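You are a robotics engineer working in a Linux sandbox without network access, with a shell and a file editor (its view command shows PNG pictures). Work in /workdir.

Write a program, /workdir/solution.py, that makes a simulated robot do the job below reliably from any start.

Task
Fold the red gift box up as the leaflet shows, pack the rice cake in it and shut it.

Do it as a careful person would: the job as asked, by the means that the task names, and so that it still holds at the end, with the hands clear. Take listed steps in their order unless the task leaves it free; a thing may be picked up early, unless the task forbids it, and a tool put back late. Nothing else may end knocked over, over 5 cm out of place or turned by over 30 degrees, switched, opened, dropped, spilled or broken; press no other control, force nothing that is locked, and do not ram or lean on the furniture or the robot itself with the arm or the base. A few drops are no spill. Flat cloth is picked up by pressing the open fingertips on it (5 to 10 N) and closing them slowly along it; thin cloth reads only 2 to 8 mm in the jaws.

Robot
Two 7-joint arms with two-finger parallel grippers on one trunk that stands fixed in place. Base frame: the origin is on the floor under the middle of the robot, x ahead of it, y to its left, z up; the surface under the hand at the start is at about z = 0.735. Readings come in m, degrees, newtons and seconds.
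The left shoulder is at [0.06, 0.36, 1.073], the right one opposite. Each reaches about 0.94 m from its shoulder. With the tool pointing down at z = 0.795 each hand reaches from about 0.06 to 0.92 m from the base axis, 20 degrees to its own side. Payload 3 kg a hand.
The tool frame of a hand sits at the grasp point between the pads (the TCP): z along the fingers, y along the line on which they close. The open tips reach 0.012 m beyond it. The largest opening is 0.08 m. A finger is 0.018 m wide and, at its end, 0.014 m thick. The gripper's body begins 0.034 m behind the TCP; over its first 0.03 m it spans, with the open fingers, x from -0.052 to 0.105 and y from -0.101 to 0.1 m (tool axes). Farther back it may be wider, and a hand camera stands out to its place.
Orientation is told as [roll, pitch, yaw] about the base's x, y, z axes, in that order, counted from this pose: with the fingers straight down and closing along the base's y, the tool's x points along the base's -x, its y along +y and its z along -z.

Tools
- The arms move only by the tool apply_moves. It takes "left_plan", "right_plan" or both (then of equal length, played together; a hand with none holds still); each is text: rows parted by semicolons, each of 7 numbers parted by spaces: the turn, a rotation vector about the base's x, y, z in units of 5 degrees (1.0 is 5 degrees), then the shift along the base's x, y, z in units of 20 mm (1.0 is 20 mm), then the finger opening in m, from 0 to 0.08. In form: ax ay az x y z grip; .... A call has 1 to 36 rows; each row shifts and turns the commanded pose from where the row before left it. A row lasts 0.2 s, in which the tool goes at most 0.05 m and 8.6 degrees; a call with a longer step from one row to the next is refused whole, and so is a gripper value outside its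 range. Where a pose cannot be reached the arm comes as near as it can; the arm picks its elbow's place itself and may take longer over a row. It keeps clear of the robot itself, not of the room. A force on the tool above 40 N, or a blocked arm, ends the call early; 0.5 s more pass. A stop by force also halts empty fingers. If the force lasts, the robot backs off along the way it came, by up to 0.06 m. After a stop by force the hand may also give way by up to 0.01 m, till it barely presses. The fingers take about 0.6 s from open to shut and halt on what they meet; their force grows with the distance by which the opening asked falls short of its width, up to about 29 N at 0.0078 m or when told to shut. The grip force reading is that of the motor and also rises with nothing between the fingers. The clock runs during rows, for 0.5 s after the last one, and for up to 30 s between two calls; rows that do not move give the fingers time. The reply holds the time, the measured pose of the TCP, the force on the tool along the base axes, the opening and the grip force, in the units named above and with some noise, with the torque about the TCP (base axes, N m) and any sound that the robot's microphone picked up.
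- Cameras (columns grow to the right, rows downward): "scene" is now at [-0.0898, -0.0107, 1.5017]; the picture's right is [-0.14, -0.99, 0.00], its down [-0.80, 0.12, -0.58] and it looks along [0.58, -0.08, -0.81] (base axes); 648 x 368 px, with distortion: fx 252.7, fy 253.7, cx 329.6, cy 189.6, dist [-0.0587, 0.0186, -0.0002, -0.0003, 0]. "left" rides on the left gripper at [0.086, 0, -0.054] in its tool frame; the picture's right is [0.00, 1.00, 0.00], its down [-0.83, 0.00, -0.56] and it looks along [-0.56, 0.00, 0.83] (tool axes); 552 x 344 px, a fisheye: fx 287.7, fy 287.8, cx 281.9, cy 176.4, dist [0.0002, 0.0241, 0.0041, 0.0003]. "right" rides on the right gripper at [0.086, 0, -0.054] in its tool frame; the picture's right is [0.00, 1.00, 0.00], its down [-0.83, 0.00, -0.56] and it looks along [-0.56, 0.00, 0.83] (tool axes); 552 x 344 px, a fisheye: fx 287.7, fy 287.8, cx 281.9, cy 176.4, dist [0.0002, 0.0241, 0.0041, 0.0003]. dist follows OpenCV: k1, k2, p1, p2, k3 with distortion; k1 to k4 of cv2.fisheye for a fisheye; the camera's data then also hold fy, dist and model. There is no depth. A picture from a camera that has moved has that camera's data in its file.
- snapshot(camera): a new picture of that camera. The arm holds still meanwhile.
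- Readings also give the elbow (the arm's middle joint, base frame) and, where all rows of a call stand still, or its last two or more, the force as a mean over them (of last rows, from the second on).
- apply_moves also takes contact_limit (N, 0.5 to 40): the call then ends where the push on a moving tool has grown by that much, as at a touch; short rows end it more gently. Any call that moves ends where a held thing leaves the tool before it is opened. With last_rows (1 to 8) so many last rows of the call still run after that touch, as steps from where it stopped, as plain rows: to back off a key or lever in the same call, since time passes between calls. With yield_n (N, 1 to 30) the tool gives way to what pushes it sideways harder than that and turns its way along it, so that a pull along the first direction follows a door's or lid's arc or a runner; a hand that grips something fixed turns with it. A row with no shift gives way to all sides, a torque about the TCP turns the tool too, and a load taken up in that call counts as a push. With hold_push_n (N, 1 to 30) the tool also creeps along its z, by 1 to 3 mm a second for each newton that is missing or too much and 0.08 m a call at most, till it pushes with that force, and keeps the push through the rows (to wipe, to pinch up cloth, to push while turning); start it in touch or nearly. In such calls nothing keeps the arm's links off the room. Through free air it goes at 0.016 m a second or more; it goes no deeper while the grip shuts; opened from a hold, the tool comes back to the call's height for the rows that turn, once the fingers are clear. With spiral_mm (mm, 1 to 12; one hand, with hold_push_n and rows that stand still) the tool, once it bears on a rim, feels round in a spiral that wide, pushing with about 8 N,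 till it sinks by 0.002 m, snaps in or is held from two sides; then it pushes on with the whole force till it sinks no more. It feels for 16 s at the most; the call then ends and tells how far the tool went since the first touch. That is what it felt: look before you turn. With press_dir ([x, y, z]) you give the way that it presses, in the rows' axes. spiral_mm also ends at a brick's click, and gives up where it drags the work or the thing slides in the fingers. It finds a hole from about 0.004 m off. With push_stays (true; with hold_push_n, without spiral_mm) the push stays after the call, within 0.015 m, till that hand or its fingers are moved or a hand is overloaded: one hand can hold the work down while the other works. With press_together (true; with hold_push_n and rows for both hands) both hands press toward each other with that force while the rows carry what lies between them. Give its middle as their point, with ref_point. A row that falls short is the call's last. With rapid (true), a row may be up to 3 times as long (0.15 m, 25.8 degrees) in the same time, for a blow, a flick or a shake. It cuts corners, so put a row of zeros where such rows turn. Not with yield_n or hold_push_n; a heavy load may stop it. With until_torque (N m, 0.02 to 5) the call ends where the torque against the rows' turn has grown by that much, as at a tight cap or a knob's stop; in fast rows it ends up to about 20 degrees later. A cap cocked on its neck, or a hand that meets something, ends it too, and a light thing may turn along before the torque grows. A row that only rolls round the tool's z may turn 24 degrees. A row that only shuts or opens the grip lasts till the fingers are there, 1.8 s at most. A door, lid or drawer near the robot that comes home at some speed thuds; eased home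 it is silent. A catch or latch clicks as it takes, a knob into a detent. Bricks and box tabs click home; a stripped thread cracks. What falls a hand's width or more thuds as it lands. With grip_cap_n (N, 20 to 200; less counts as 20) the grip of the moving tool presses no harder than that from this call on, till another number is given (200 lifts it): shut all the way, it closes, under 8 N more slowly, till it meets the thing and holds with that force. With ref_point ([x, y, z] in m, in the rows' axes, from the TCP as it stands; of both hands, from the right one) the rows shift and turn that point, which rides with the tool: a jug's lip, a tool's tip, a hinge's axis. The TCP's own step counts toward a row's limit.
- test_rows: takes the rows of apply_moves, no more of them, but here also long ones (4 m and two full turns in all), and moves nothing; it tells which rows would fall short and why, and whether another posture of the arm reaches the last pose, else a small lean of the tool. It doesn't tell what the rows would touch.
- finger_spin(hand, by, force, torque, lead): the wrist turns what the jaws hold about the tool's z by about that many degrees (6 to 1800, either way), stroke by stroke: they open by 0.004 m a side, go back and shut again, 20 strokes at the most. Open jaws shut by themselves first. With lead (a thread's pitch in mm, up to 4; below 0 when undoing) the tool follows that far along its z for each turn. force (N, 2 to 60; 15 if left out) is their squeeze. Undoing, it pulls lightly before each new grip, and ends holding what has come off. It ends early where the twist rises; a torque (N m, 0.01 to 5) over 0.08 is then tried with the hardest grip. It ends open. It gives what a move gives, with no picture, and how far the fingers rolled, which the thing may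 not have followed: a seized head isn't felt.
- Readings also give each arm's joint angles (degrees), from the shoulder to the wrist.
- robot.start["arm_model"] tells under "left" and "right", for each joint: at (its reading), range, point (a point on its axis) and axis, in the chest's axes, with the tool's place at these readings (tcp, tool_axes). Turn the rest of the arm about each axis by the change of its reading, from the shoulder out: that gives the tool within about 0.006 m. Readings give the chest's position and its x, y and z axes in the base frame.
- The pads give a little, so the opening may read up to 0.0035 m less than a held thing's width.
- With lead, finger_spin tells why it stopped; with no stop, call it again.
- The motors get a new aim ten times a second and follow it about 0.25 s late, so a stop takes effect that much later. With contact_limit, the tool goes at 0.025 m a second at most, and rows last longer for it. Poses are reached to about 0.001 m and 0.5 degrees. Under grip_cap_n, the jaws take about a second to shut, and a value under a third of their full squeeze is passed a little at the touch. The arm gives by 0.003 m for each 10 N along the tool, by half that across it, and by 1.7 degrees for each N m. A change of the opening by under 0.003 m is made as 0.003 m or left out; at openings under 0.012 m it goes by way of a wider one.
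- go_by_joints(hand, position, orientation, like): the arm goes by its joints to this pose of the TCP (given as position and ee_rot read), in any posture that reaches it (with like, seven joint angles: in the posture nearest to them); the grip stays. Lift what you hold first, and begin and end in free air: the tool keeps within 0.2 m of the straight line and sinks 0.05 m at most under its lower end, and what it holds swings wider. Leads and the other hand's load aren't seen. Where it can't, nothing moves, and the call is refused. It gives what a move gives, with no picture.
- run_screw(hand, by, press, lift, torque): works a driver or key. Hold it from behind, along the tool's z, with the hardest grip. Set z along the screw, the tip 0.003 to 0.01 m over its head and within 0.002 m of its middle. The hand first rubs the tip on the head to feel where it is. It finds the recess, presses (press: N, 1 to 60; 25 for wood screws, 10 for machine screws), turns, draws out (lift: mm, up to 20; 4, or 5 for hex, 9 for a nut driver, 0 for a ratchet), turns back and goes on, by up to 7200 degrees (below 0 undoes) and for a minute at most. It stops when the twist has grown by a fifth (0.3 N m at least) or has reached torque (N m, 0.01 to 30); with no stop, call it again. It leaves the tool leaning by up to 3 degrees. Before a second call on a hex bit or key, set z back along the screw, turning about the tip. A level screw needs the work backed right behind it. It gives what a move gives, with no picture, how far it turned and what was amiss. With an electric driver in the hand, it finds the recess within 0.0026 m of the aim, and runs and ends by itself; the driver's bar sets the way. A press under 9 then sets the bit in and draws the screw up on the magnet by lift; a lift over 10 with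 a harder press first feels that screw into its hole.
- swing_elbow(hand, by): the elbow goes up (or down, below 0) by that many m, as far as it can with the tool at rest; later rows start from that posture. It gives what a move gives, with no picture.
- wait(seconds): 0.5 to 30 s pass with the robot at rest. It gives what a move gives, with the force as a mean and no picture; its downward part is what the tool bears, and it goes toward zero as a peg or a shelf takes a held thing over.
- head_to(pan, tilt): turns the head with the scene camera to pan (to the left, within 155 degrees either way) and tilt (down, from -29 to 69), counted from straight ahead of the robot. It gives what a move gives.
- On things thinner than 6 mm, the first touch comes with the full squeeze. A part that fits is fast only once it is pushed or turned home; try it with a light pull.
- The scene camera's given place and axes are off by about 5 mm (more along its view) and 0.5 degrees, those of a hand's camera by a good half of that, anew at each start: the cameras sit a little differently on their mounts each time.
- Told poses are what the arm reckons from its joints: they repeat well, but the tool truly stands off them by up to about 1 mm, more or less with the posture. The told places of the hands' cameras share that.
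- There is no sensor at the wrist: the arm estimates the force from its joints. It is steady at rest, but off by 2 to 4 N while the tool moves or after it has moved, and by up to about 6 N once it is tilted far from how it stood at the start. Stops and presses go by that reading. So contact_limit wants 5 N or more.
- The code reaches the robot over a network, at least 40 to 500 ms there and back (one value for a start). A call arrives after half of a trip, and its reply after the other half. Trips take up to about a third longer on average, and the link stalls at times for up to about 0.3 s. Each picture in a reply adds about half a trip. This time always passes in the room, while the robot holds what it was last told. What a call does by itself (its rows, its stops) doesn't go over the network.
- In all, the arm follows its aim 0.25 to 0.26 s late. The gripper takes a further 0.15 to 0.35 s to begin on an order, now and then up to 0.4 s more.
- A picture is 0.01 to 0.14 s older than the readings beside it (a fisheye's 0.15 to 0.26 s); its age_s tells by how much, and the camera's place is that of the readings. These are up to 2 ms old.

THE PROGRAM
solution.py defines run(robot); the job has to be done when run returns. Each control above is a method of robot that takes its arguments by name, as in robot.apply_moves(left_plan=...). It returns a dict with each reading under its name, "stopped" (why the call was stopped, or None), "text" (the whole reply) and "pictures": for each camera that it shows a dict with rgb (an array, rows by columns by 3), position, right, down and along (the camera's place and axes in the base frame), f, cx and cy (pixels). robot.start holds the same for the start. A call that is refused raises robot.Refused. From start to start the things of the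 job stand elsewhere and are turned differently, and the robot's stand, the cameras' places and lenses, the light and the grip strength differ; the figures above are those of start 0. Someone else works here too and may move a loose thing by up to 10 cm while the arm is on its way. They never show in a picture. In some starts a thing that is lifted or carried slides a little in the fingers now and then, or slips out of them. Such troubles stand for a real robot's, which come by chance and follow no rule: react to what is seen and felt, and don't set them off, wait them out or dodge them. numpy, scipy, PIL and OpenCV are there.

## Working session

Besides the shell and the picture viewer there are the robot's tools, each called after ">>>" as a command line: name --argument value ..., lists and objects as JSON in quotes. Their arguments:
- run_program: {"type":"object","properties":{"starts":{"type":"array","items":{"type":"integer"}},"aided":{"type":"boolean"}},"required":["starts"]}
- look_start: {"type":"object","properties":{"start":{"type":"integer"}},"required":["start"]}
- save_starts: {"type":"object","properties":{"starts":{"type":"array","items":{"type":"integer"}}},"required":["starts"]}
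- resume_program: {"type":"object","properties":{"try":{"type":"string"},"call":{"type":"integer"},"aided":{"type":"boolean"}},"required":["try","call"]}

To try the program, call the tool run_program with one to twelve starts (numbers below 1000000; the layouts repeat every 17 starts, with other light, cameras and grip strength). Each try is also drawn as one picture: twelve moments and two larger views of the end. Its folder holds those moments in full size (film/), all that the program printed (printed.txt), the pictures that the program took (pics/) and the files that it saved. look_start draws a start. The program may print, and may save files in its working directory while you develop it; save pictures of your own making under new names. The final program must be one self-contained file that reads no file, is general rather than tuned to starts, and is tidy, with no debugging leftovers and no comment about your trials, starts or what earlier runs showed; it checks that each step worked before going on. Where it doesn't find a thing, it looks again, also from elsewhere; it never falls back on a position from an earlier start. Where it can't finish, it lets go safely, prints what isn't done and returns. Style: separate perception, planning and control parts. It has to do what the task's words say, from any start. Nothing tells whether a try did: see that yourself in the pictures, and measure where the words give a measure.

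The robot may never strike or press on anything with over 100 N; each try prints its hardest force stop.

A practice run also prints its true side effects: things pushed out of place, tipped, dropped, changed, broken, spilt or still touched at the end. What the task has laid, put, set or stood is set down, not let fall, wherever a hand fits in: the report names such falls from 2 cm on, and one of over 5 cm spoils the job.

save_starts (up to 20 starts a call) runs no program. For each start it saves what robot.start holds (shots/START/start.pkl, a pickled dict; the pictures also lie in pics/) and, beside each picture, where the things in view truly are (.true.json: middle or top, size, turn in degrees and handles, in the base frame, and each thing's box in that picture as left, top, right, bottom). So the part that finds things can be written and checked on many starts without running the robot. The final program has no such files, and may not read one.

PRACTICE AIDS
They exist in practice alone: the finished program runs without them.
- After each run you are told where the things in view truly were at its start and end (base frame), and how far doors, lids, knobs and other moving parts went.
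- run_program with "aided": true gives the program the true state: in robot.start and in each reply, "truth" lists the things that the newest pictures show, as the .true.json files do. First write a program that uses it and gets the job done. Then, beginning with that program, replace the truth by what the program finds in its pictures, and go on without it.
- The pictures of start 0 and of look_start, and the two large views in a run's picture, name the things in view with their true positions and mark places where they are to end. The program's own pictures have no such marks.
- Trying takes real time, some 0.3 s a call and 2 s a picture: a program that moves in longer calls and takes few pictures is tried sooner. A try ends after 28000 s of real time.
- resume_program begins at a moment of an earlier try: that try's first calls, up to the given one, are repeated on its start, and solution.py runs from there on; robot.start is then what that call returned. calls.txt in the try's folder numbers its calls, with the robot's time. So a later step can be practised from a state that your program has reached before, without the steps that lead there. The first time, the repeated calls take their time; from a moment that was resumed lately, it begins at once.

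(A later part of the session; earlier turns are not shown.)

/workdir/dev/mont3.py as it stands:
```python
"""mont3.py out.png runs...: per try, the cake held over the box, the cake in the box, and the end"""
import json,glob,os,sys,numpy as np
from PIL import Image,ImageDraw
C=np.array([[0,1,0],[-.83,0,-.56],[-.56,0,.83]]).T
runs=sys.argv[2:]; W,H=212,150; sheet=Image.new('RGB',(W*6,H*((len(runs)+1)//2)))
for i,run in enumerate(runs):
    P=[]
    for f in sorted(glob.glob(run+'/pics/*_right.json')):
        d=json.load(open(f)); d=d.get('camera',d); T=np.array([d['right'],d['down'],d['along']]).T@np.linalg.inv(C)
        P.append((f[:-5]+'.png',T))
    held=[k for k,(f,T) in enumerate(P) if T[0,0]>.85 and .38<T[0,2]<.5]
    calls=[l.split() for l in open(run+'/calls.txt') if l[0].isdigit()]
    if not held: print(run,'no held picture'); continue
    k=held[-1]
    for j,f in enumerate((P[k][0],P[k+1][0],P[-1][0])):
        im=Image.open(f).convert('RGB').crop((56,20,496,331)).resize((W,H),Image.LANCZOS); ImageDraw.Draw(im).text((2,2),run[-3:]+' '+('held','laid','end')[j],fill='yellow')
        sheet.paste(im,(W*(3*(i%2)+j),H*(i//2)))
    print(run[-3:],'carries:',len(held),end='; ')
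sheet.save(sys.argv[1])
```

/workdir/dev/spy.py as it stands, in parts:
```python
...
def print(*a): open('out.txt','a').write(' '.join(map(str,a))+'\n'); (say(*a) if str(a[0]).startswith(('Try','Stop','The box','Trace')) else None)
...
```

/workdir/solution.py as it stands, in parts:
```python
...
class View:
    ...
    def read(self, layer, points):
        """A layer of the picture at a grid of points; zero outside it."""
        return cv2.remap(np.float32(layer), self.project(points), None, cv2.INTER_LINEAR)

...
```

>>> run_program --starts '[750,751,752,753,754]'

```text
start 750: the program ran to its end; ended at 514 s after 257 calls; force stops 0; side effects: none; picture: runs/111_start750/film.png
truly, at the start (base frame, m): red gift box middle [0.37, -0.021, 0.745], turned -90.0 degrees; rice cake middle [0.546, 0.253, 0.765], turned -139.0 degrees; red gift box inside top [0.374, -0.021, 0.747], turned -90.0 degrees; red gift box right lid wing middle [0.52, -0.128, 0.745], turned to 0.0 degrees (shut 90.0, open 0.0); red gift box left lid wing middle [0.52, 0.088, 0.745], turned to 0.0 degrees (shut 90.0, open 0.0); red gift box left inner wall middle [0.369, 0.172, 0.745], turned to -0.0 degrees (shut 90.0, open 0.0); red gift box left back ear middle [0.444, 0.095, 0.745], turned to 0.0 degrees (shut 90.0, open 0.0); gift box leaflet middle [0.734, -0.019, 0.877], turned -90.0 degrees; red gift box right back ear middle [0.445, -0.135, 0.745], turned to 0.0 degrees (shut 90.0, open 0.0); red gift box left wall top middle [0.37, 0.14, 0.745], turned to -0.0 degrees (shut 90.0, open 0.0); red gift box left outer wall middle [0.37, 0.107, 0.745], turned to 0.0 degrees (shut 90.0, open 0.0); red gift box right inner wall middle [0.371,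 -0.213, 0.745], turned to -0.0 degrees (shut 90.0, open 0.0); red gift box right wall top middle [0.371, -0.181, 0.745], turned to -0.0 degrees (shut 90.0, open 0.0); red gift box tuck flap middle [0.591, -0.02, 0.745], turned to -0.0 degrees (shut 90.0, open 0.0); red gift box right outer wall middle [0.37, -0.149, 0.745], turned to 0.0 degrees (shut 90.0, open 0.0); red gift box lid middle [0.521, -0.02, 0.745], turned to -0.0 degrees (shut 90.0, open 0.0)
truly, at the end (base frame, m): red gift box right wall top middle [0.449, -0.262, 0.805], turned to 83.6 degrees (shut 90.0, open 0.0); red gift box left wall top middle [0.449, -0.071, 0.805], turned to 85.9 degrees (shut 90.0, open 0.0); red gift box right outer wall middle [0.449, -0.265, 0.775], turned to 89.6 degrees (shut 90.0, open 0.0); red gift box left outer wall middle [0.449, -0.068, 0.775], turned to 89.5 degrees (shut 90.0, open 0.0); red gift box right inner wall middle [0.449, -0.258, 0.776], turned to 95.7 degrees (shut 90.0, open 0.0); red gift box left inner wall middle [0.449, -0.075, 0.776], turned to 93.4 degrees (shut 90.0, open 0.0); gift box work board middle [0.555, -0.02, 0.739], turned -90.0 degrees; red gift box lid middle [0.45, -0.166, 0.803], turned to 91.5 degrees (shut 90.0, open 0.0); red gift box front wall middle [0.402, -0.166, 0.775], turned to 89.5 degrees (shut 90.0, open 0.0); gift box leaflet middle [0.734, -0.019, 0.877], turned -90.0 degrees
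truly, parts that move: red gift box right lid wing turns from 90 (shut) to 0 (open) degrees: 0 at the start, -0.7 to 105.9 on the way, 88.9 at the end; red gift box left lid wing turns from 90 (shut) to 0 (open) degrees: 0 at the start, 0 to 110.4 on the way, 88.9 at the end; red gift box left inner wall turns from 90 (shut) to 0 (open) degrees: -0 at the start, -0 to 100.8 on the way, 93.4 at the end; red gift box left back ear turns from 90 (shut) to 0 (open) degrees: 0 at the start, 0 to 91.1 on the way, 89.4 at the end; red gift box right back ear turns from 90 (shut) to 0 (open) degrees: 0 at the start, -0.1 to 90 on the way, 89.4 at the end; red gift box left wall top turns from 90 (shut) to 0 (open) degrees: -0 at the start, -0.3 to 98.2 on the way, 85.9 at the end; red gift box left outer wall turns from 90 (shut) to 0 (open) degrees: 0 at the start, 0 to 90.5 on the way, 89.5 at the end; red gift box right inner wall turns from 90 (shut) to 0 (open) degrees: -0 at the start, -0 to 107.4 on the way, 95.7 at the end
The box is folded, packed and shut.

start 751: the program ran to its end; ended at 470 s after 257 calls; force stops 0; side effects: none; picture: runs/111_start751/film.png
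truly, at the start (base frame, m): red gift box middle [0.409, -0.23, 0.745], turned -88.0 degrees; rice cake middle [0.55, 0.029, 0.765], turned -34.0 degrees; red gift box inside top [0.413, -0.23, 0.747], turned -88.0 degrees; red gift box right outer wall middle [0.413, -0.358, 0.745], turned to 0.0 degrees (shut 90.0, open 0.0); red gift box right wall top middle [0.414, -0.391, 0.745], turned to -0.0 degrees (shut 90.0, open 0.0); red gift box right back ear middle [0.487, -0.343, 0.745], turned to 0.0 degrees (shut 90.0, open 0.0); red gift box right inner wall middle [0.415, -0.423, 0.745], turned to -0.0 degrees (shut 90.0, open 0.0); red gift box right front ear middle [0.338, -0.347, 0.745], turned to -0.0 degrees (shut 90.0, open 0.0); red gift box back wall middle [0.485, -0.228, 0.745], turned to -0.0 degrees (shut 90.0, open 0.0); red gift box front wall middle [0.333, -0.232, 0.745], turned to 0.0 degrees (shut 90.0, open 0.0); red gift box right lid wing middle [0.562, -0.334, 0.745], turned to 0.0 degrees (shut 90.0, open 0.0); red gift box lid middle [0.56, -0.226, 0.745], turned to -0.0 degrees (shut 90.0, open 0.0); red gift box left lid wing middle [0.556, -0.117, 0.745], turned to 0.0 degrees (shut 90.0, open 0.0); red gift box left inner wall middle [0.404, -0.037, 0.745], turned to -0.0 degrees (shut 90.0, open 0.0); red gift box left back ear middle [0.48, -0.113, 0.745], turned to 0.0 degrees (shut 90.0, open 0.0); red gift box left wall top middle [0.405, -0.069, 0.745], turned to -0.0 degrees (shut 90.0, open 0.0)
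truly, at the end (base frame, m): red gift box left wall top middle [0.445, -0.079, 0.804], turned to 89.0 degrees (shut 90.0, open 0.0); red gift box right wall top middle [0.441, -0.269, 0.805], turned to 85.5 degrees (shut 90.0, open 0.0); red gift box left outer wall middle [0.445, -0.075, 0.775], turned to 89.5 degrees (shut 90.0, open 0.0); red gift box right outer wall middle [0.441, -0.272, 0.775], turned to 89.5 degrees (shut 90.0, open 0.0); red gift box left inner wall middle [0.445, -0.083, 0.776], turned to 90.3 degrees (shut 90.0, open 0.0); red gift box right inner wall middle [0.441, -0.265, 0.776], turned to 93.8 degrees (shut 90.0, open 0.0); red gift box lid middle [0.444, -0.174, 0.803], turned to 91.5 degrees (shut 90.0, open 0.0); red gift box front wall middle [0.396, -0.173, 0.775], turned to 89.6 degrees (shut 90.0, open 0.0); gift box work board middle [0.594, -0.225, 0.739], turned -88.0 degrees; gift box leaflet middle [0.773, -0.22, 0.877], turned -88.0 degrees
truly, parts that move: red gift box right outer wall turns from 90 (shut) to 0 (open) degrees: 0 at the start, 0 to 90.4 on the way, 89.5 at the end; red gift box right wall top turns from 90 (shut) to 0 (open) degrees: -0 at the start, -0 to 92 on the way, 85.5 at the end; red gift box right back ear turns from 90 (shut) to 0 (open) degrees: 0 at the start, -0.2 to 89.8 on the way, 89.4 at the end; red gift box right inner wall turns from 90 (shut) to 0 (open) degrees: -0 at the start, -0 to 110.6 on the way, 93.8 at the end; red gift box right front ear turns from 90 (shut) to 0 (open) degrees: -0 at the start, -0 to 89.8 on the way, 89.4 at the end; red gift box back wall turns from 90 (shut) to 0 (open) degrees: -0 at the start, -0 to 97.4 on the way, 89.7 at the end; red gift box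 front wall turns from 90 (shut) to 0 (open) degrees: 0 at the start, -0.8 to 89.7 on the way, 89.6 at the end; red gift box right lid wing turns from 90 (shut) to 0 (open) degrees: 0 at the start, -0.6 to 106.4 on the way, 88.9 at the end
The box is folded, packed and shut.

start 752: the program ran to its end; ended at 566 s after 259 calls; force stops 1, the hardest at 40 N; side effects: none; picture: runs/111_start752/film.png
truly, at the start (base frame, m): red gift box middle [0.376, -0.14, 0.745], turned -86.0 degrees; rice cake middle [0.486, 0.136, 0.765], turned -11.0 degrees; red gift box inside top [0.38, -0.14, 0.747], turned -86.0 degrees; red gift box left lid wing middle [0.519, -0.023, 0.745], turned to 0.0 degrees (shut 90.0, open 0.0); red gift box right lid wing middle [0.532, -0.239, 0.745], turned to 0.0 degrees (shut 90.0, open 0.0); red gift box right back ear middle [0.457, -0.25, 0.745], turned to 0.0 degrees (shut 90.0, open 0.0); gift box leaflet middle [0.739, -0.118, 0.877], turned -86.0 degrees; red gift box right inner wall middle [0.388, -0.333, 0.745], turned to -0.0 degrees (shut 90.0, open 0.0); red gift box left back ear middle [0.443, -0.021, 0.745], turned to 0.0 degrees (shut 90.0, open 0.0); red gift box right wall top middle [0.386, -0.301, 0.745], turned to -0.0 degrees (shut 90.0, open 0.0); red gift box right outer wall middle [0.384, -0.268, 0.745], turned to 0.0 degrees (shut 90.0, open 0.0); red gift box left inner wall middle [0.364, 0.052, 0.745], turned to -0.0 degrees (shut 90.0, open 0.0); red gift box left wall top middle [0.366, 0.021, 0.745], turned to -0.0 degrees (shut 90.0, open 0.0); red gift box tuck flap middle [0.596, -0.126, 0.745], turned to -0.0 degrees (shut 90.0, open 0.0); red gift box lid middle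 [0.526, -0.131, 0.745], turned to -0.0 degrees (shut 90.0, open 0.0); gift box work board middle [0.56, -0.129, 0.739], turned -86.0 degrees
truly, at the end (base frame, m): red gift box left wall top middle [0.455, -0.124, 0.805], turned to 84.6 degrees (shut 90.0, open 0.0); red gift box right wall top middle [0.459, -0.315, 0.804], turned to 89.4 degrees (shut 90.0, open 0.0); red gift box left outer wall middle [0.455, -0.121, 0.775], turned to 89.5 degrees (shut 90.0, open 0.0); red gift box right outer wall middle [0.459, -0.318, 0.775], turned to 89.5 degrees (shut 90.0, open 0.0); red gift box left lid wing middle [0.458, -0.132, 0.782], turned to 88.9 degrees (shut 90.0, open 0.0); red gift box left inner wall middle [0.455, -0.128, 0.776], turned to 94.7 degrees (shut 90.0, open 0.0); red gift box right inner wall middle [0.459, -0.311, 0.776], turned to 89.9 degrees (shut 90.0, open 0.0); gift box work board middle [0.561, -0.129, 0.739], turned -86.0 degrees; red gift box lid middle [0.458, -0.219, 0.803], turned to 91.5 degrees (shut 90.0, open 0.0); red gift box front wall middle [0.41, -0.22, 0.775], turned to 89.6 degrees (shut 90.0, open 0.0); gift box leaflet middle [0.739, -0.118, 0.877], turned -86.0 degrees
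truly, parts that move: red gift box left lid wing turns from 90 (shut) to 0 (open) degrees: 0 at the start, 0 to 112.4 on the way, 88.9 at the end; red gift box right lid wing turns from 90 (shut) to 0 (open) degrees: 0 at the start, -0.6 to 107.4 on the way, 88.9 at the end; red gift box right back ear turns from 90 (shut) to 0 (open) degrees: 0 at the start, -0.1 to 89.8 on the way, 89.4 at the end; red gift box right inner wall turns from 90 (shut) to 0 (open) degrees: -0 at the start, -0.2 to 109.9 on the way, 89.9 at the end; red gift box left back ear turns from 90 (shut) to 0 (open) degrees: 0 at the start, 0 to 90.3 on the way, 89.4 at the end; red gift box right wall top turns from 90 (shut) to 0 (open) degrees: -0 at the start, -0 to 92.3 on the way, 89.4 at the end; red gift box right outer wall turns from 90 (shut) to 0 (open) degrees: 0 at the start, 0 to 90.4 on the way, 89.5 at the end; red gift box left inner wall turns from 90 (shut) to 0 (open) degrees: -0 at the start, -0 to 110.7 on the way, 94.7 at the end
Trying to fold the right double wall: it has not worked yet.
The box is folded, packed and shut.

start 753: the program ran to its end; ended at 477 s after 250 calls; force stops 0; side effects: none; picture: runs/111_start753/film.png
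truly, at the start (base frame, m): red gift box middle [0.464, -0.135, 0.745], turned -88.0 degrees; rice cake middle [0.605, 0.141, 0.765], turned 11.0 degrees; red gift box inside top [0.468, -0.135, 0.747], turned -88.0 degrees; red gift box right inner wall middle [0.472, -0.328, 0.745], turned to -0.0 degrees (shut 90.0, open 0.0); red gift box right wall top middle [0.471, -0.296, 0.745], turned to -0.0 degrees (shut 90.0, open 0.0); red gift box right back ear middle [0.543, -0.247, 0.745], turned to 0.0 degrees (shut 90.0, open 0.0); red gift box right outer wall middle [0.469, -0.263, 0.745], turned to 0.0 degrees (shut 90.0, open 0.0); red gift box left inner wall middle [0.457, 0.058, 0.745], turned to -0.0 degrees (shut 90.0, open 0.0); red gift box right lid wing middle [0.618, -0.237, 0.745], turned to 0.0 degrees (shut 90.0, open 0.0); red gift box left wall top middle [0.458, 0.026, 0.745], turned to -0.0 degrees (shut 90.0, open 0.0); red gift box left outer wall middle [0.459, -0.007, 0.745], turned to 0.0 degrees (shut 90.0, open 0.0); red gift box left back ear middle [0.534, -0.017, 0.745], turned to 0.0 degrees (shut 90.0, open 0.0); red gift box right front ear middle [0.394, -0.253, 0.745], turned to -0.0 degrees (shut 90.0, open 0.0); red gift box left front ear middle [0.385, -0.023, 0.745], turned to -0.0 degrees (shut 90.0, open 0.0); red gift box left lid wing middle [0.61, -0.021, 0.745], turned to 0.0 degrees (shut 90.0, open 0.0); red gift box back wall middle [0.54, -0.132, 0.745], turned to -0.0 degrees (shut 90.0, open 0.0)
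truly, at the end (base frame, m): red gift box right wall top middle [0.466, -0.258, 0.805], turned to 86.5 degrees (shut 90.0, open 0.0); red gift box left wall top middle [0.465, -0.067, 0.804], turned to 89.0 degrees (shut 90.0, open 0.0); red gift box right outer wall middle [0.466, -0.261, 0.775], turned to 89.5 degrees (shut 90.0, open 0.0); red gift box left outer wall middle [0.465, -0.064, 0.775], turned to 89.5 degrees (shut 90.0, open 0.0); red gift box right inner wall middle [0.466, -0.254, 0.776], turned to 92.8 degrees (shut 90.0, open 0.0); red gift box left inner wall middle [0.465, -0.071, 0.776], turned to 90.3 degrees (shut 90.0, open 0.0); red gift box lid middle [0.467, -0.162, 0.803], turned to 91.5 degrees (shut 90.0, open 0.0); red gift box front wall middle [0.419, -0.163, 0.775], turned to 89.6 degrees (shut 90.0, open 0.0); gift box work board middle [0.649, -0.128, 0.739], turned -88.0 degrees; gift box leaflet middle [0.828, -0.121, 0.877], turned -88.0 degrees
truly, parts that move: red gift box right inner wall turns from 90 (shut) to 0 (open) degrees: -0 at the start, -0 to 108.8 on the way, 92.8 at the end; red gift box right wall top turns from 90 (shut) to 0 (open) degrees: -0 at the start, -0 to 92.1 on the way, 86.5 at the end; red gift box right back ear turns from 90 (shut) to 0 (open) degrees: 0 at the start, -0.1 to 90 on the way, 89.4 at the end; red gift box right outer wall turns from 90 (shut) to 0 (open) degrees: 0 at the start, 0 to 90.4 on the way, 89.5 at the end; red gift box left inner wall turns from 90 (shut) to 0 (open) degrees: -0 at the start, -0 to 109.7 on the way, 90.3 at the end; red gift box right lid wing turns from 90 (shut) to 0 (open) degrees: 0 at the start, -0.7 to 108.1 on the way, 88.9 at the end; red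 gift box left wall top turns from 90 (shut) to 0 (open) degrees: -0 at the start, -0.3 to 98.1 on the way, 89 at the end; red gift box left outer wall turns from 90 (shut) to 0 (open) degrees: 0 at the start, 0 to 90.5 on the way, 89.5 at the end
The box is folded, packed and shut.

start 754: the program ran to its end; ended at 506 s after 252 calls; force stops 0; side effects: none; picture: runs/111_start754/film.png
truly, at the start (base frame, m): red gift box middle [0.434, -0.14, 0.745], turned -91.0 degrees; rice cake middle [0.545, 0.095, 0.765], turned 59.0 degrees; red gift box inside top [0.438, -0.14, 0.747], turned -91.0 degrees; red gift box left lid wing middle [0.587, -0.035, 0.745], turned to 0.0 degrees (shut 90.0, open 0.0); red gift box right wall top middle [0.43, -0.3, 0.745], turned to -0.0 degrees (shut 90.0, open 0.0); red gift box right inner wall middle [0.429, -0.332, 0.745], turned to -0.0 degrees (shut 90.0, open 0.0); red gift box right outer wall middle [0.431, -0.268, 0.745], turned to 0.0 degrees (shut 90.0, open 0.0); red gift box right back ear middle [0.506, -0.256, 0.745], turned to 0.0 degrees (shut 90.0, open 0.0); red gift box right front ear middle [0.357, -0.253, 0.745], turned to -0.0 degrees (shut 90.0, open 0.0); red gift box left back ear middle [0.511, -0.026, 0.745], turned to 0.0 degrees (shut 90.0, open 0.0); red gift box left inner wall middle [0.439, 0.053, 0.745], turned to -0.0 degrees (shut 90.0, open 0.0); red gift box right lid wing middle [0.581, -0.251, 0.745], turned to 0.0 degrees (shut 90.0, open 0.0); red gift box left wall top middle [0.438, 0.021, 0.745], turned to -0.0 degrees (shut 90.0, open 0.0); gift box leaflet middle [0.798, -0.148, 0.877], turned -91.0 degrees; red gift box back wall middle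 [0.51, -0.141, 0.745], turned to -0.0 degrees (shut 90.0, open 0.0); red gift box front wall middle [0.358, -0.138, 0.745], turned to 0.0 degrees (shut 90.0, open 0.0)
truly, at the end (base frame, m): red gift box left wall top middle [0.472, -0.114, 0.805], turned to 82.3 degrees (shut 90.0, open 0.0); red gift box right wall top middle [0.458, -0.304, 0.805], turned to 88.6 degrees (shut 90.0, open 0.0); red gift box left outer wall middle [0.472, -0.111, 0.775], turned to 89.6 degrees (shut 90.0, open 0.0); red gift box right outer wall middle [0.458, -0.307, 0.775], turned to 89.5 degrees (shut 90.0, open 0.0); red gift box left inner wall middle [0.471, -0.118, 0.777], turned to 96.9 degrees (shut 90.0, open 0.0); red gift box right inner wall middle [0.459, -0.3, 0.776], turned to 90.7 degrees (shut 90.0, open 0.0); red gift box lid middle [0.466, -0.209, 0.802], turned to 91.5 degrees (shut 90.0, open 0.0); red gift box front wall middle [0.418, -0.206, 0.775], turned to 89.4 degrees (shut 90.0, open 0.0); gift box work board middle [0.619, -0.144, 0.739], turned -91.0 degrees; gift box leaflet middle [0.798, -0.148, 0.877], turned -91.0 degrees
truly, parts that move: red gift box left lid wing turns from 90 (shut) to 0 (open) degrees: 0 at the start, 0 to 112.9 on the way, 89 at the end; red gift box right wall top turns from 90 (shut) to 0 (open) degrees: -0 at the start, -0 to 92.1 on the way, 88.6 at the end; red gift box right inner wall turns from 90 (shut) to 0 (open) degrees: -0 at the start, -0 to 110 on the way, 90.7 at the end; red gift box right outer wall turns from 90 (shut) to 0 (open) degrees: 0 at the start, 0 to 90.4 on the way, 89.5 at the end; red gift box right back ear turns from 90 (shut) to 0 (open) degrees: 0 at the start, -0.1 to 89.8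 on the way, 89.4 at the end; red gift box right front ear turns from 90 (shut) to 0 (open) degrees: -0 at the start, -0 to 89.8 on the way, 89.4 at the end; red gift box left back ear turns from 90 (shut) to 0 (open) degrees: 0 at the start, 0 to 94.3 on the way, 89.4 at the end; red gift box left inner wall turns from 90 (shut) to 0 (open) degrees: -0 at the start, -0 to 110.1 on the way, 96.9 at the end
The box is folded, packed and shut.
```

```bash
cd /workdir && cmp solution.py dev/solution_v11.py && echo same && python3 dev/mont3.py /tmp/m111.png runs/111_start* && ls runs/111_start752 && cat runs/111_start752/printed.txt && grep -n -i -E "stop|force" runs/111_start752/calls.txt | cut -c1-260 | head -20
```

```text
same
750 carries: 1; 751 carries: 1; 752 carries: 1; 753 carries: 1; 754 carries: 1; calls.txt
film
film.png
pics
printed.txt
solution.py
Trying to fold the right double wall: it has not worked yet.
The box is folded, packed and shut.
```

View /tmp/m111.png

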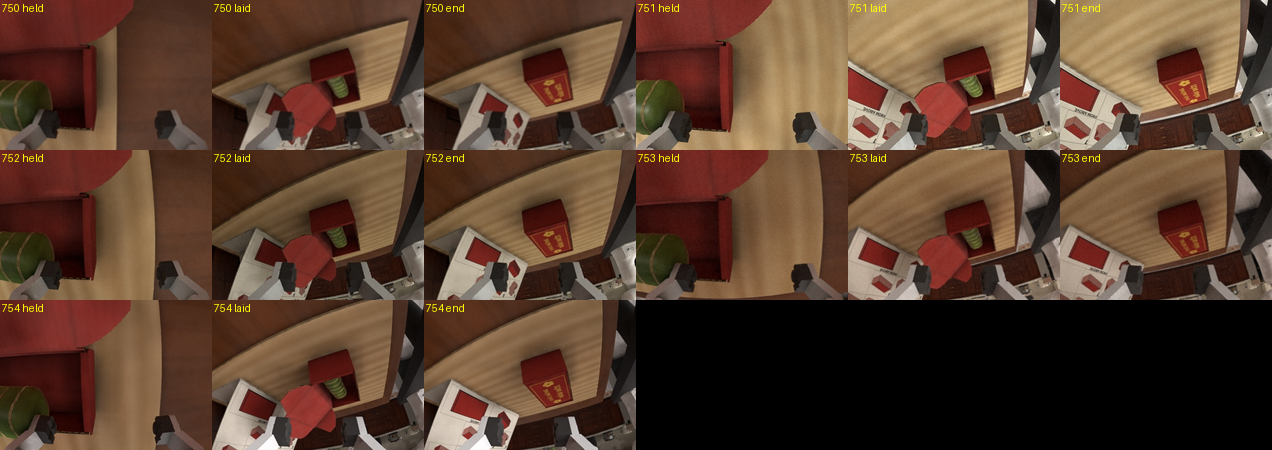

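View /workdir/runs/111_start752/film.png

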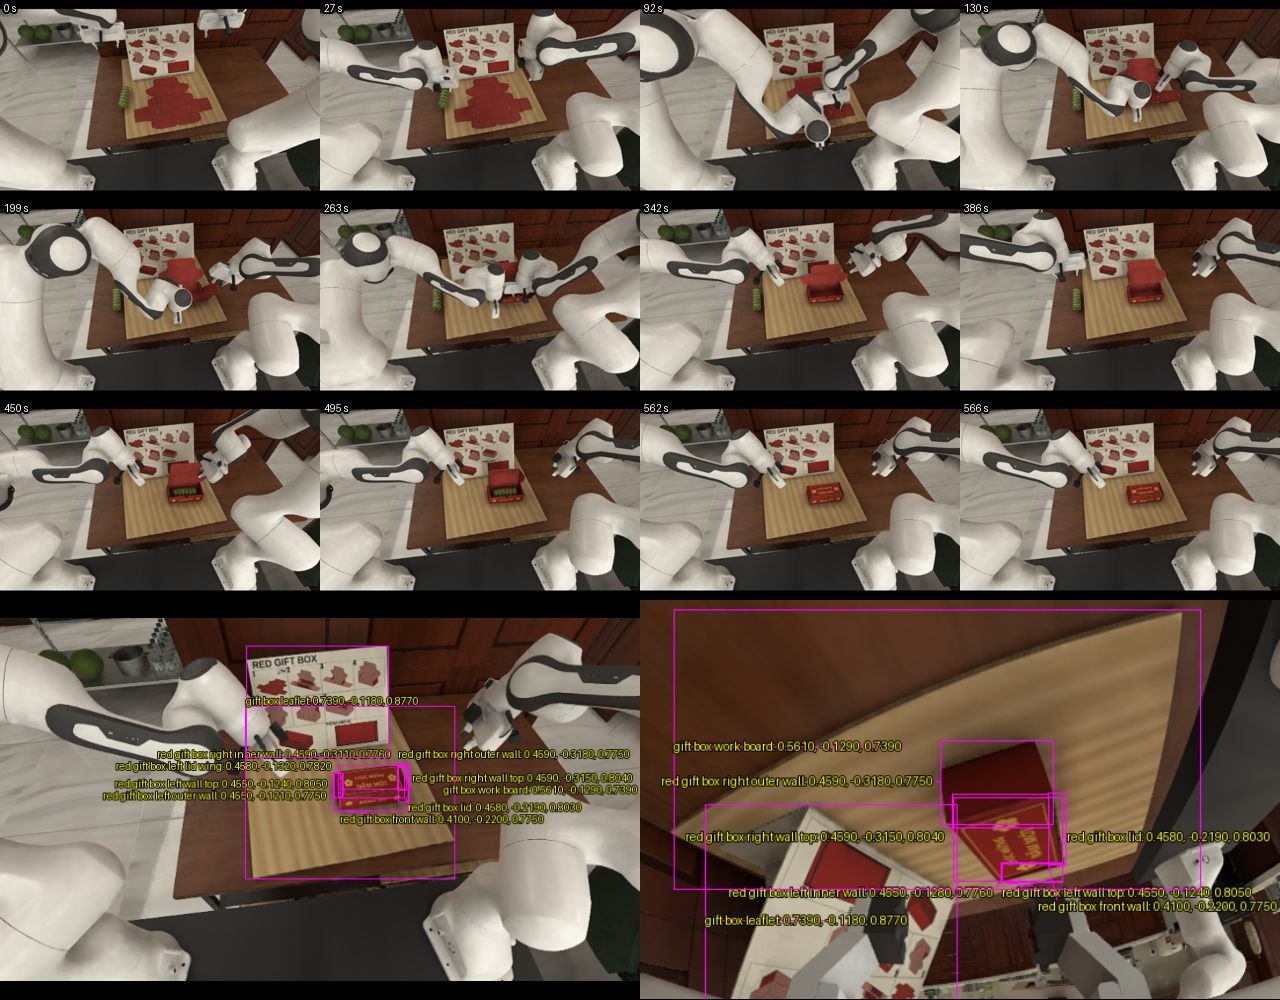

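```bash
cd /workdir && head -5 runs/111_start752/calls.txt | cut -c1-200; echo ...; python3 - <<'E'
import re
for s in (752,751):
    L=open(f'runs/111_start{s}/calls.txt').read().splitlines()
    print(s,len(L))
E
echo; grep -n -i -E "open\(|np\.load|pickle|imwrite|truth|\bstart [0-9]|run [0-9]|trial|layout|debug|TODO" solution.py; echo "--- prints"; grep -n "print(" solution.py; echo "--- imports"; grep -n -E "^(import|from) " solution.py; python3 -m pyflakes solution.py 2>/dev/null; awk 'length>120' solution.py | wc -l; sed -n 1,30p solution.py
```

```text
1 2.5 s go_by_joints
2 7.1 s go_by_joints
3 7.5 s snapshot
4 8.0 s snapshot
5 8.6 s snapshot
...
752 259
751 257

--- prints
1708:                print(f"Trying to {what}: it has not worked yet.")
1710:                print(f"Trying to {what}: {trouble}.")
2172:            print(f"Stopped: {reason}. Not done: {', '.join(name for name, _ in stages[index:])}.")
2176:    print("The box is folded, packed and shut.")
--- imports
6:import contextlib
7:import re
8:from collections import namedtuple
10:import cv2
11:import numpy as np
12:from scipy import ndimage
13:from scipy.spatial.transform import Rotation
0
"""Fold the gift box as its leaflet shows, pack the rice cake and shut the lid.

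Lengths are in mm and angles in degrees unless they go to the robot. Work is planned in the box
frame: origin on the board under the middle of the box floor, u toward the lid, v to the left, z up.
"""
import contextlib
import re
from collections import namedtuple

import cv2
import numpy as np
from scipy import ndimage
from scipy.spatial.transform import Rotation

HANDS = ("left", "right")
FINGERS_DOWN = np.diag([-1.0, 1.0, -1.0])
TIP = 12.2  # how far the fingertips reach beyond the TCP

Pose = namedtuple("Pose", "point axes gap")


class Trouble(Exception):
    """A step did not go as planned."""


def turn(axis, angle):
    return Rotation.from_euler(axis, angle, degrees=True).as_matrix()


def cos_sin(angle):
```

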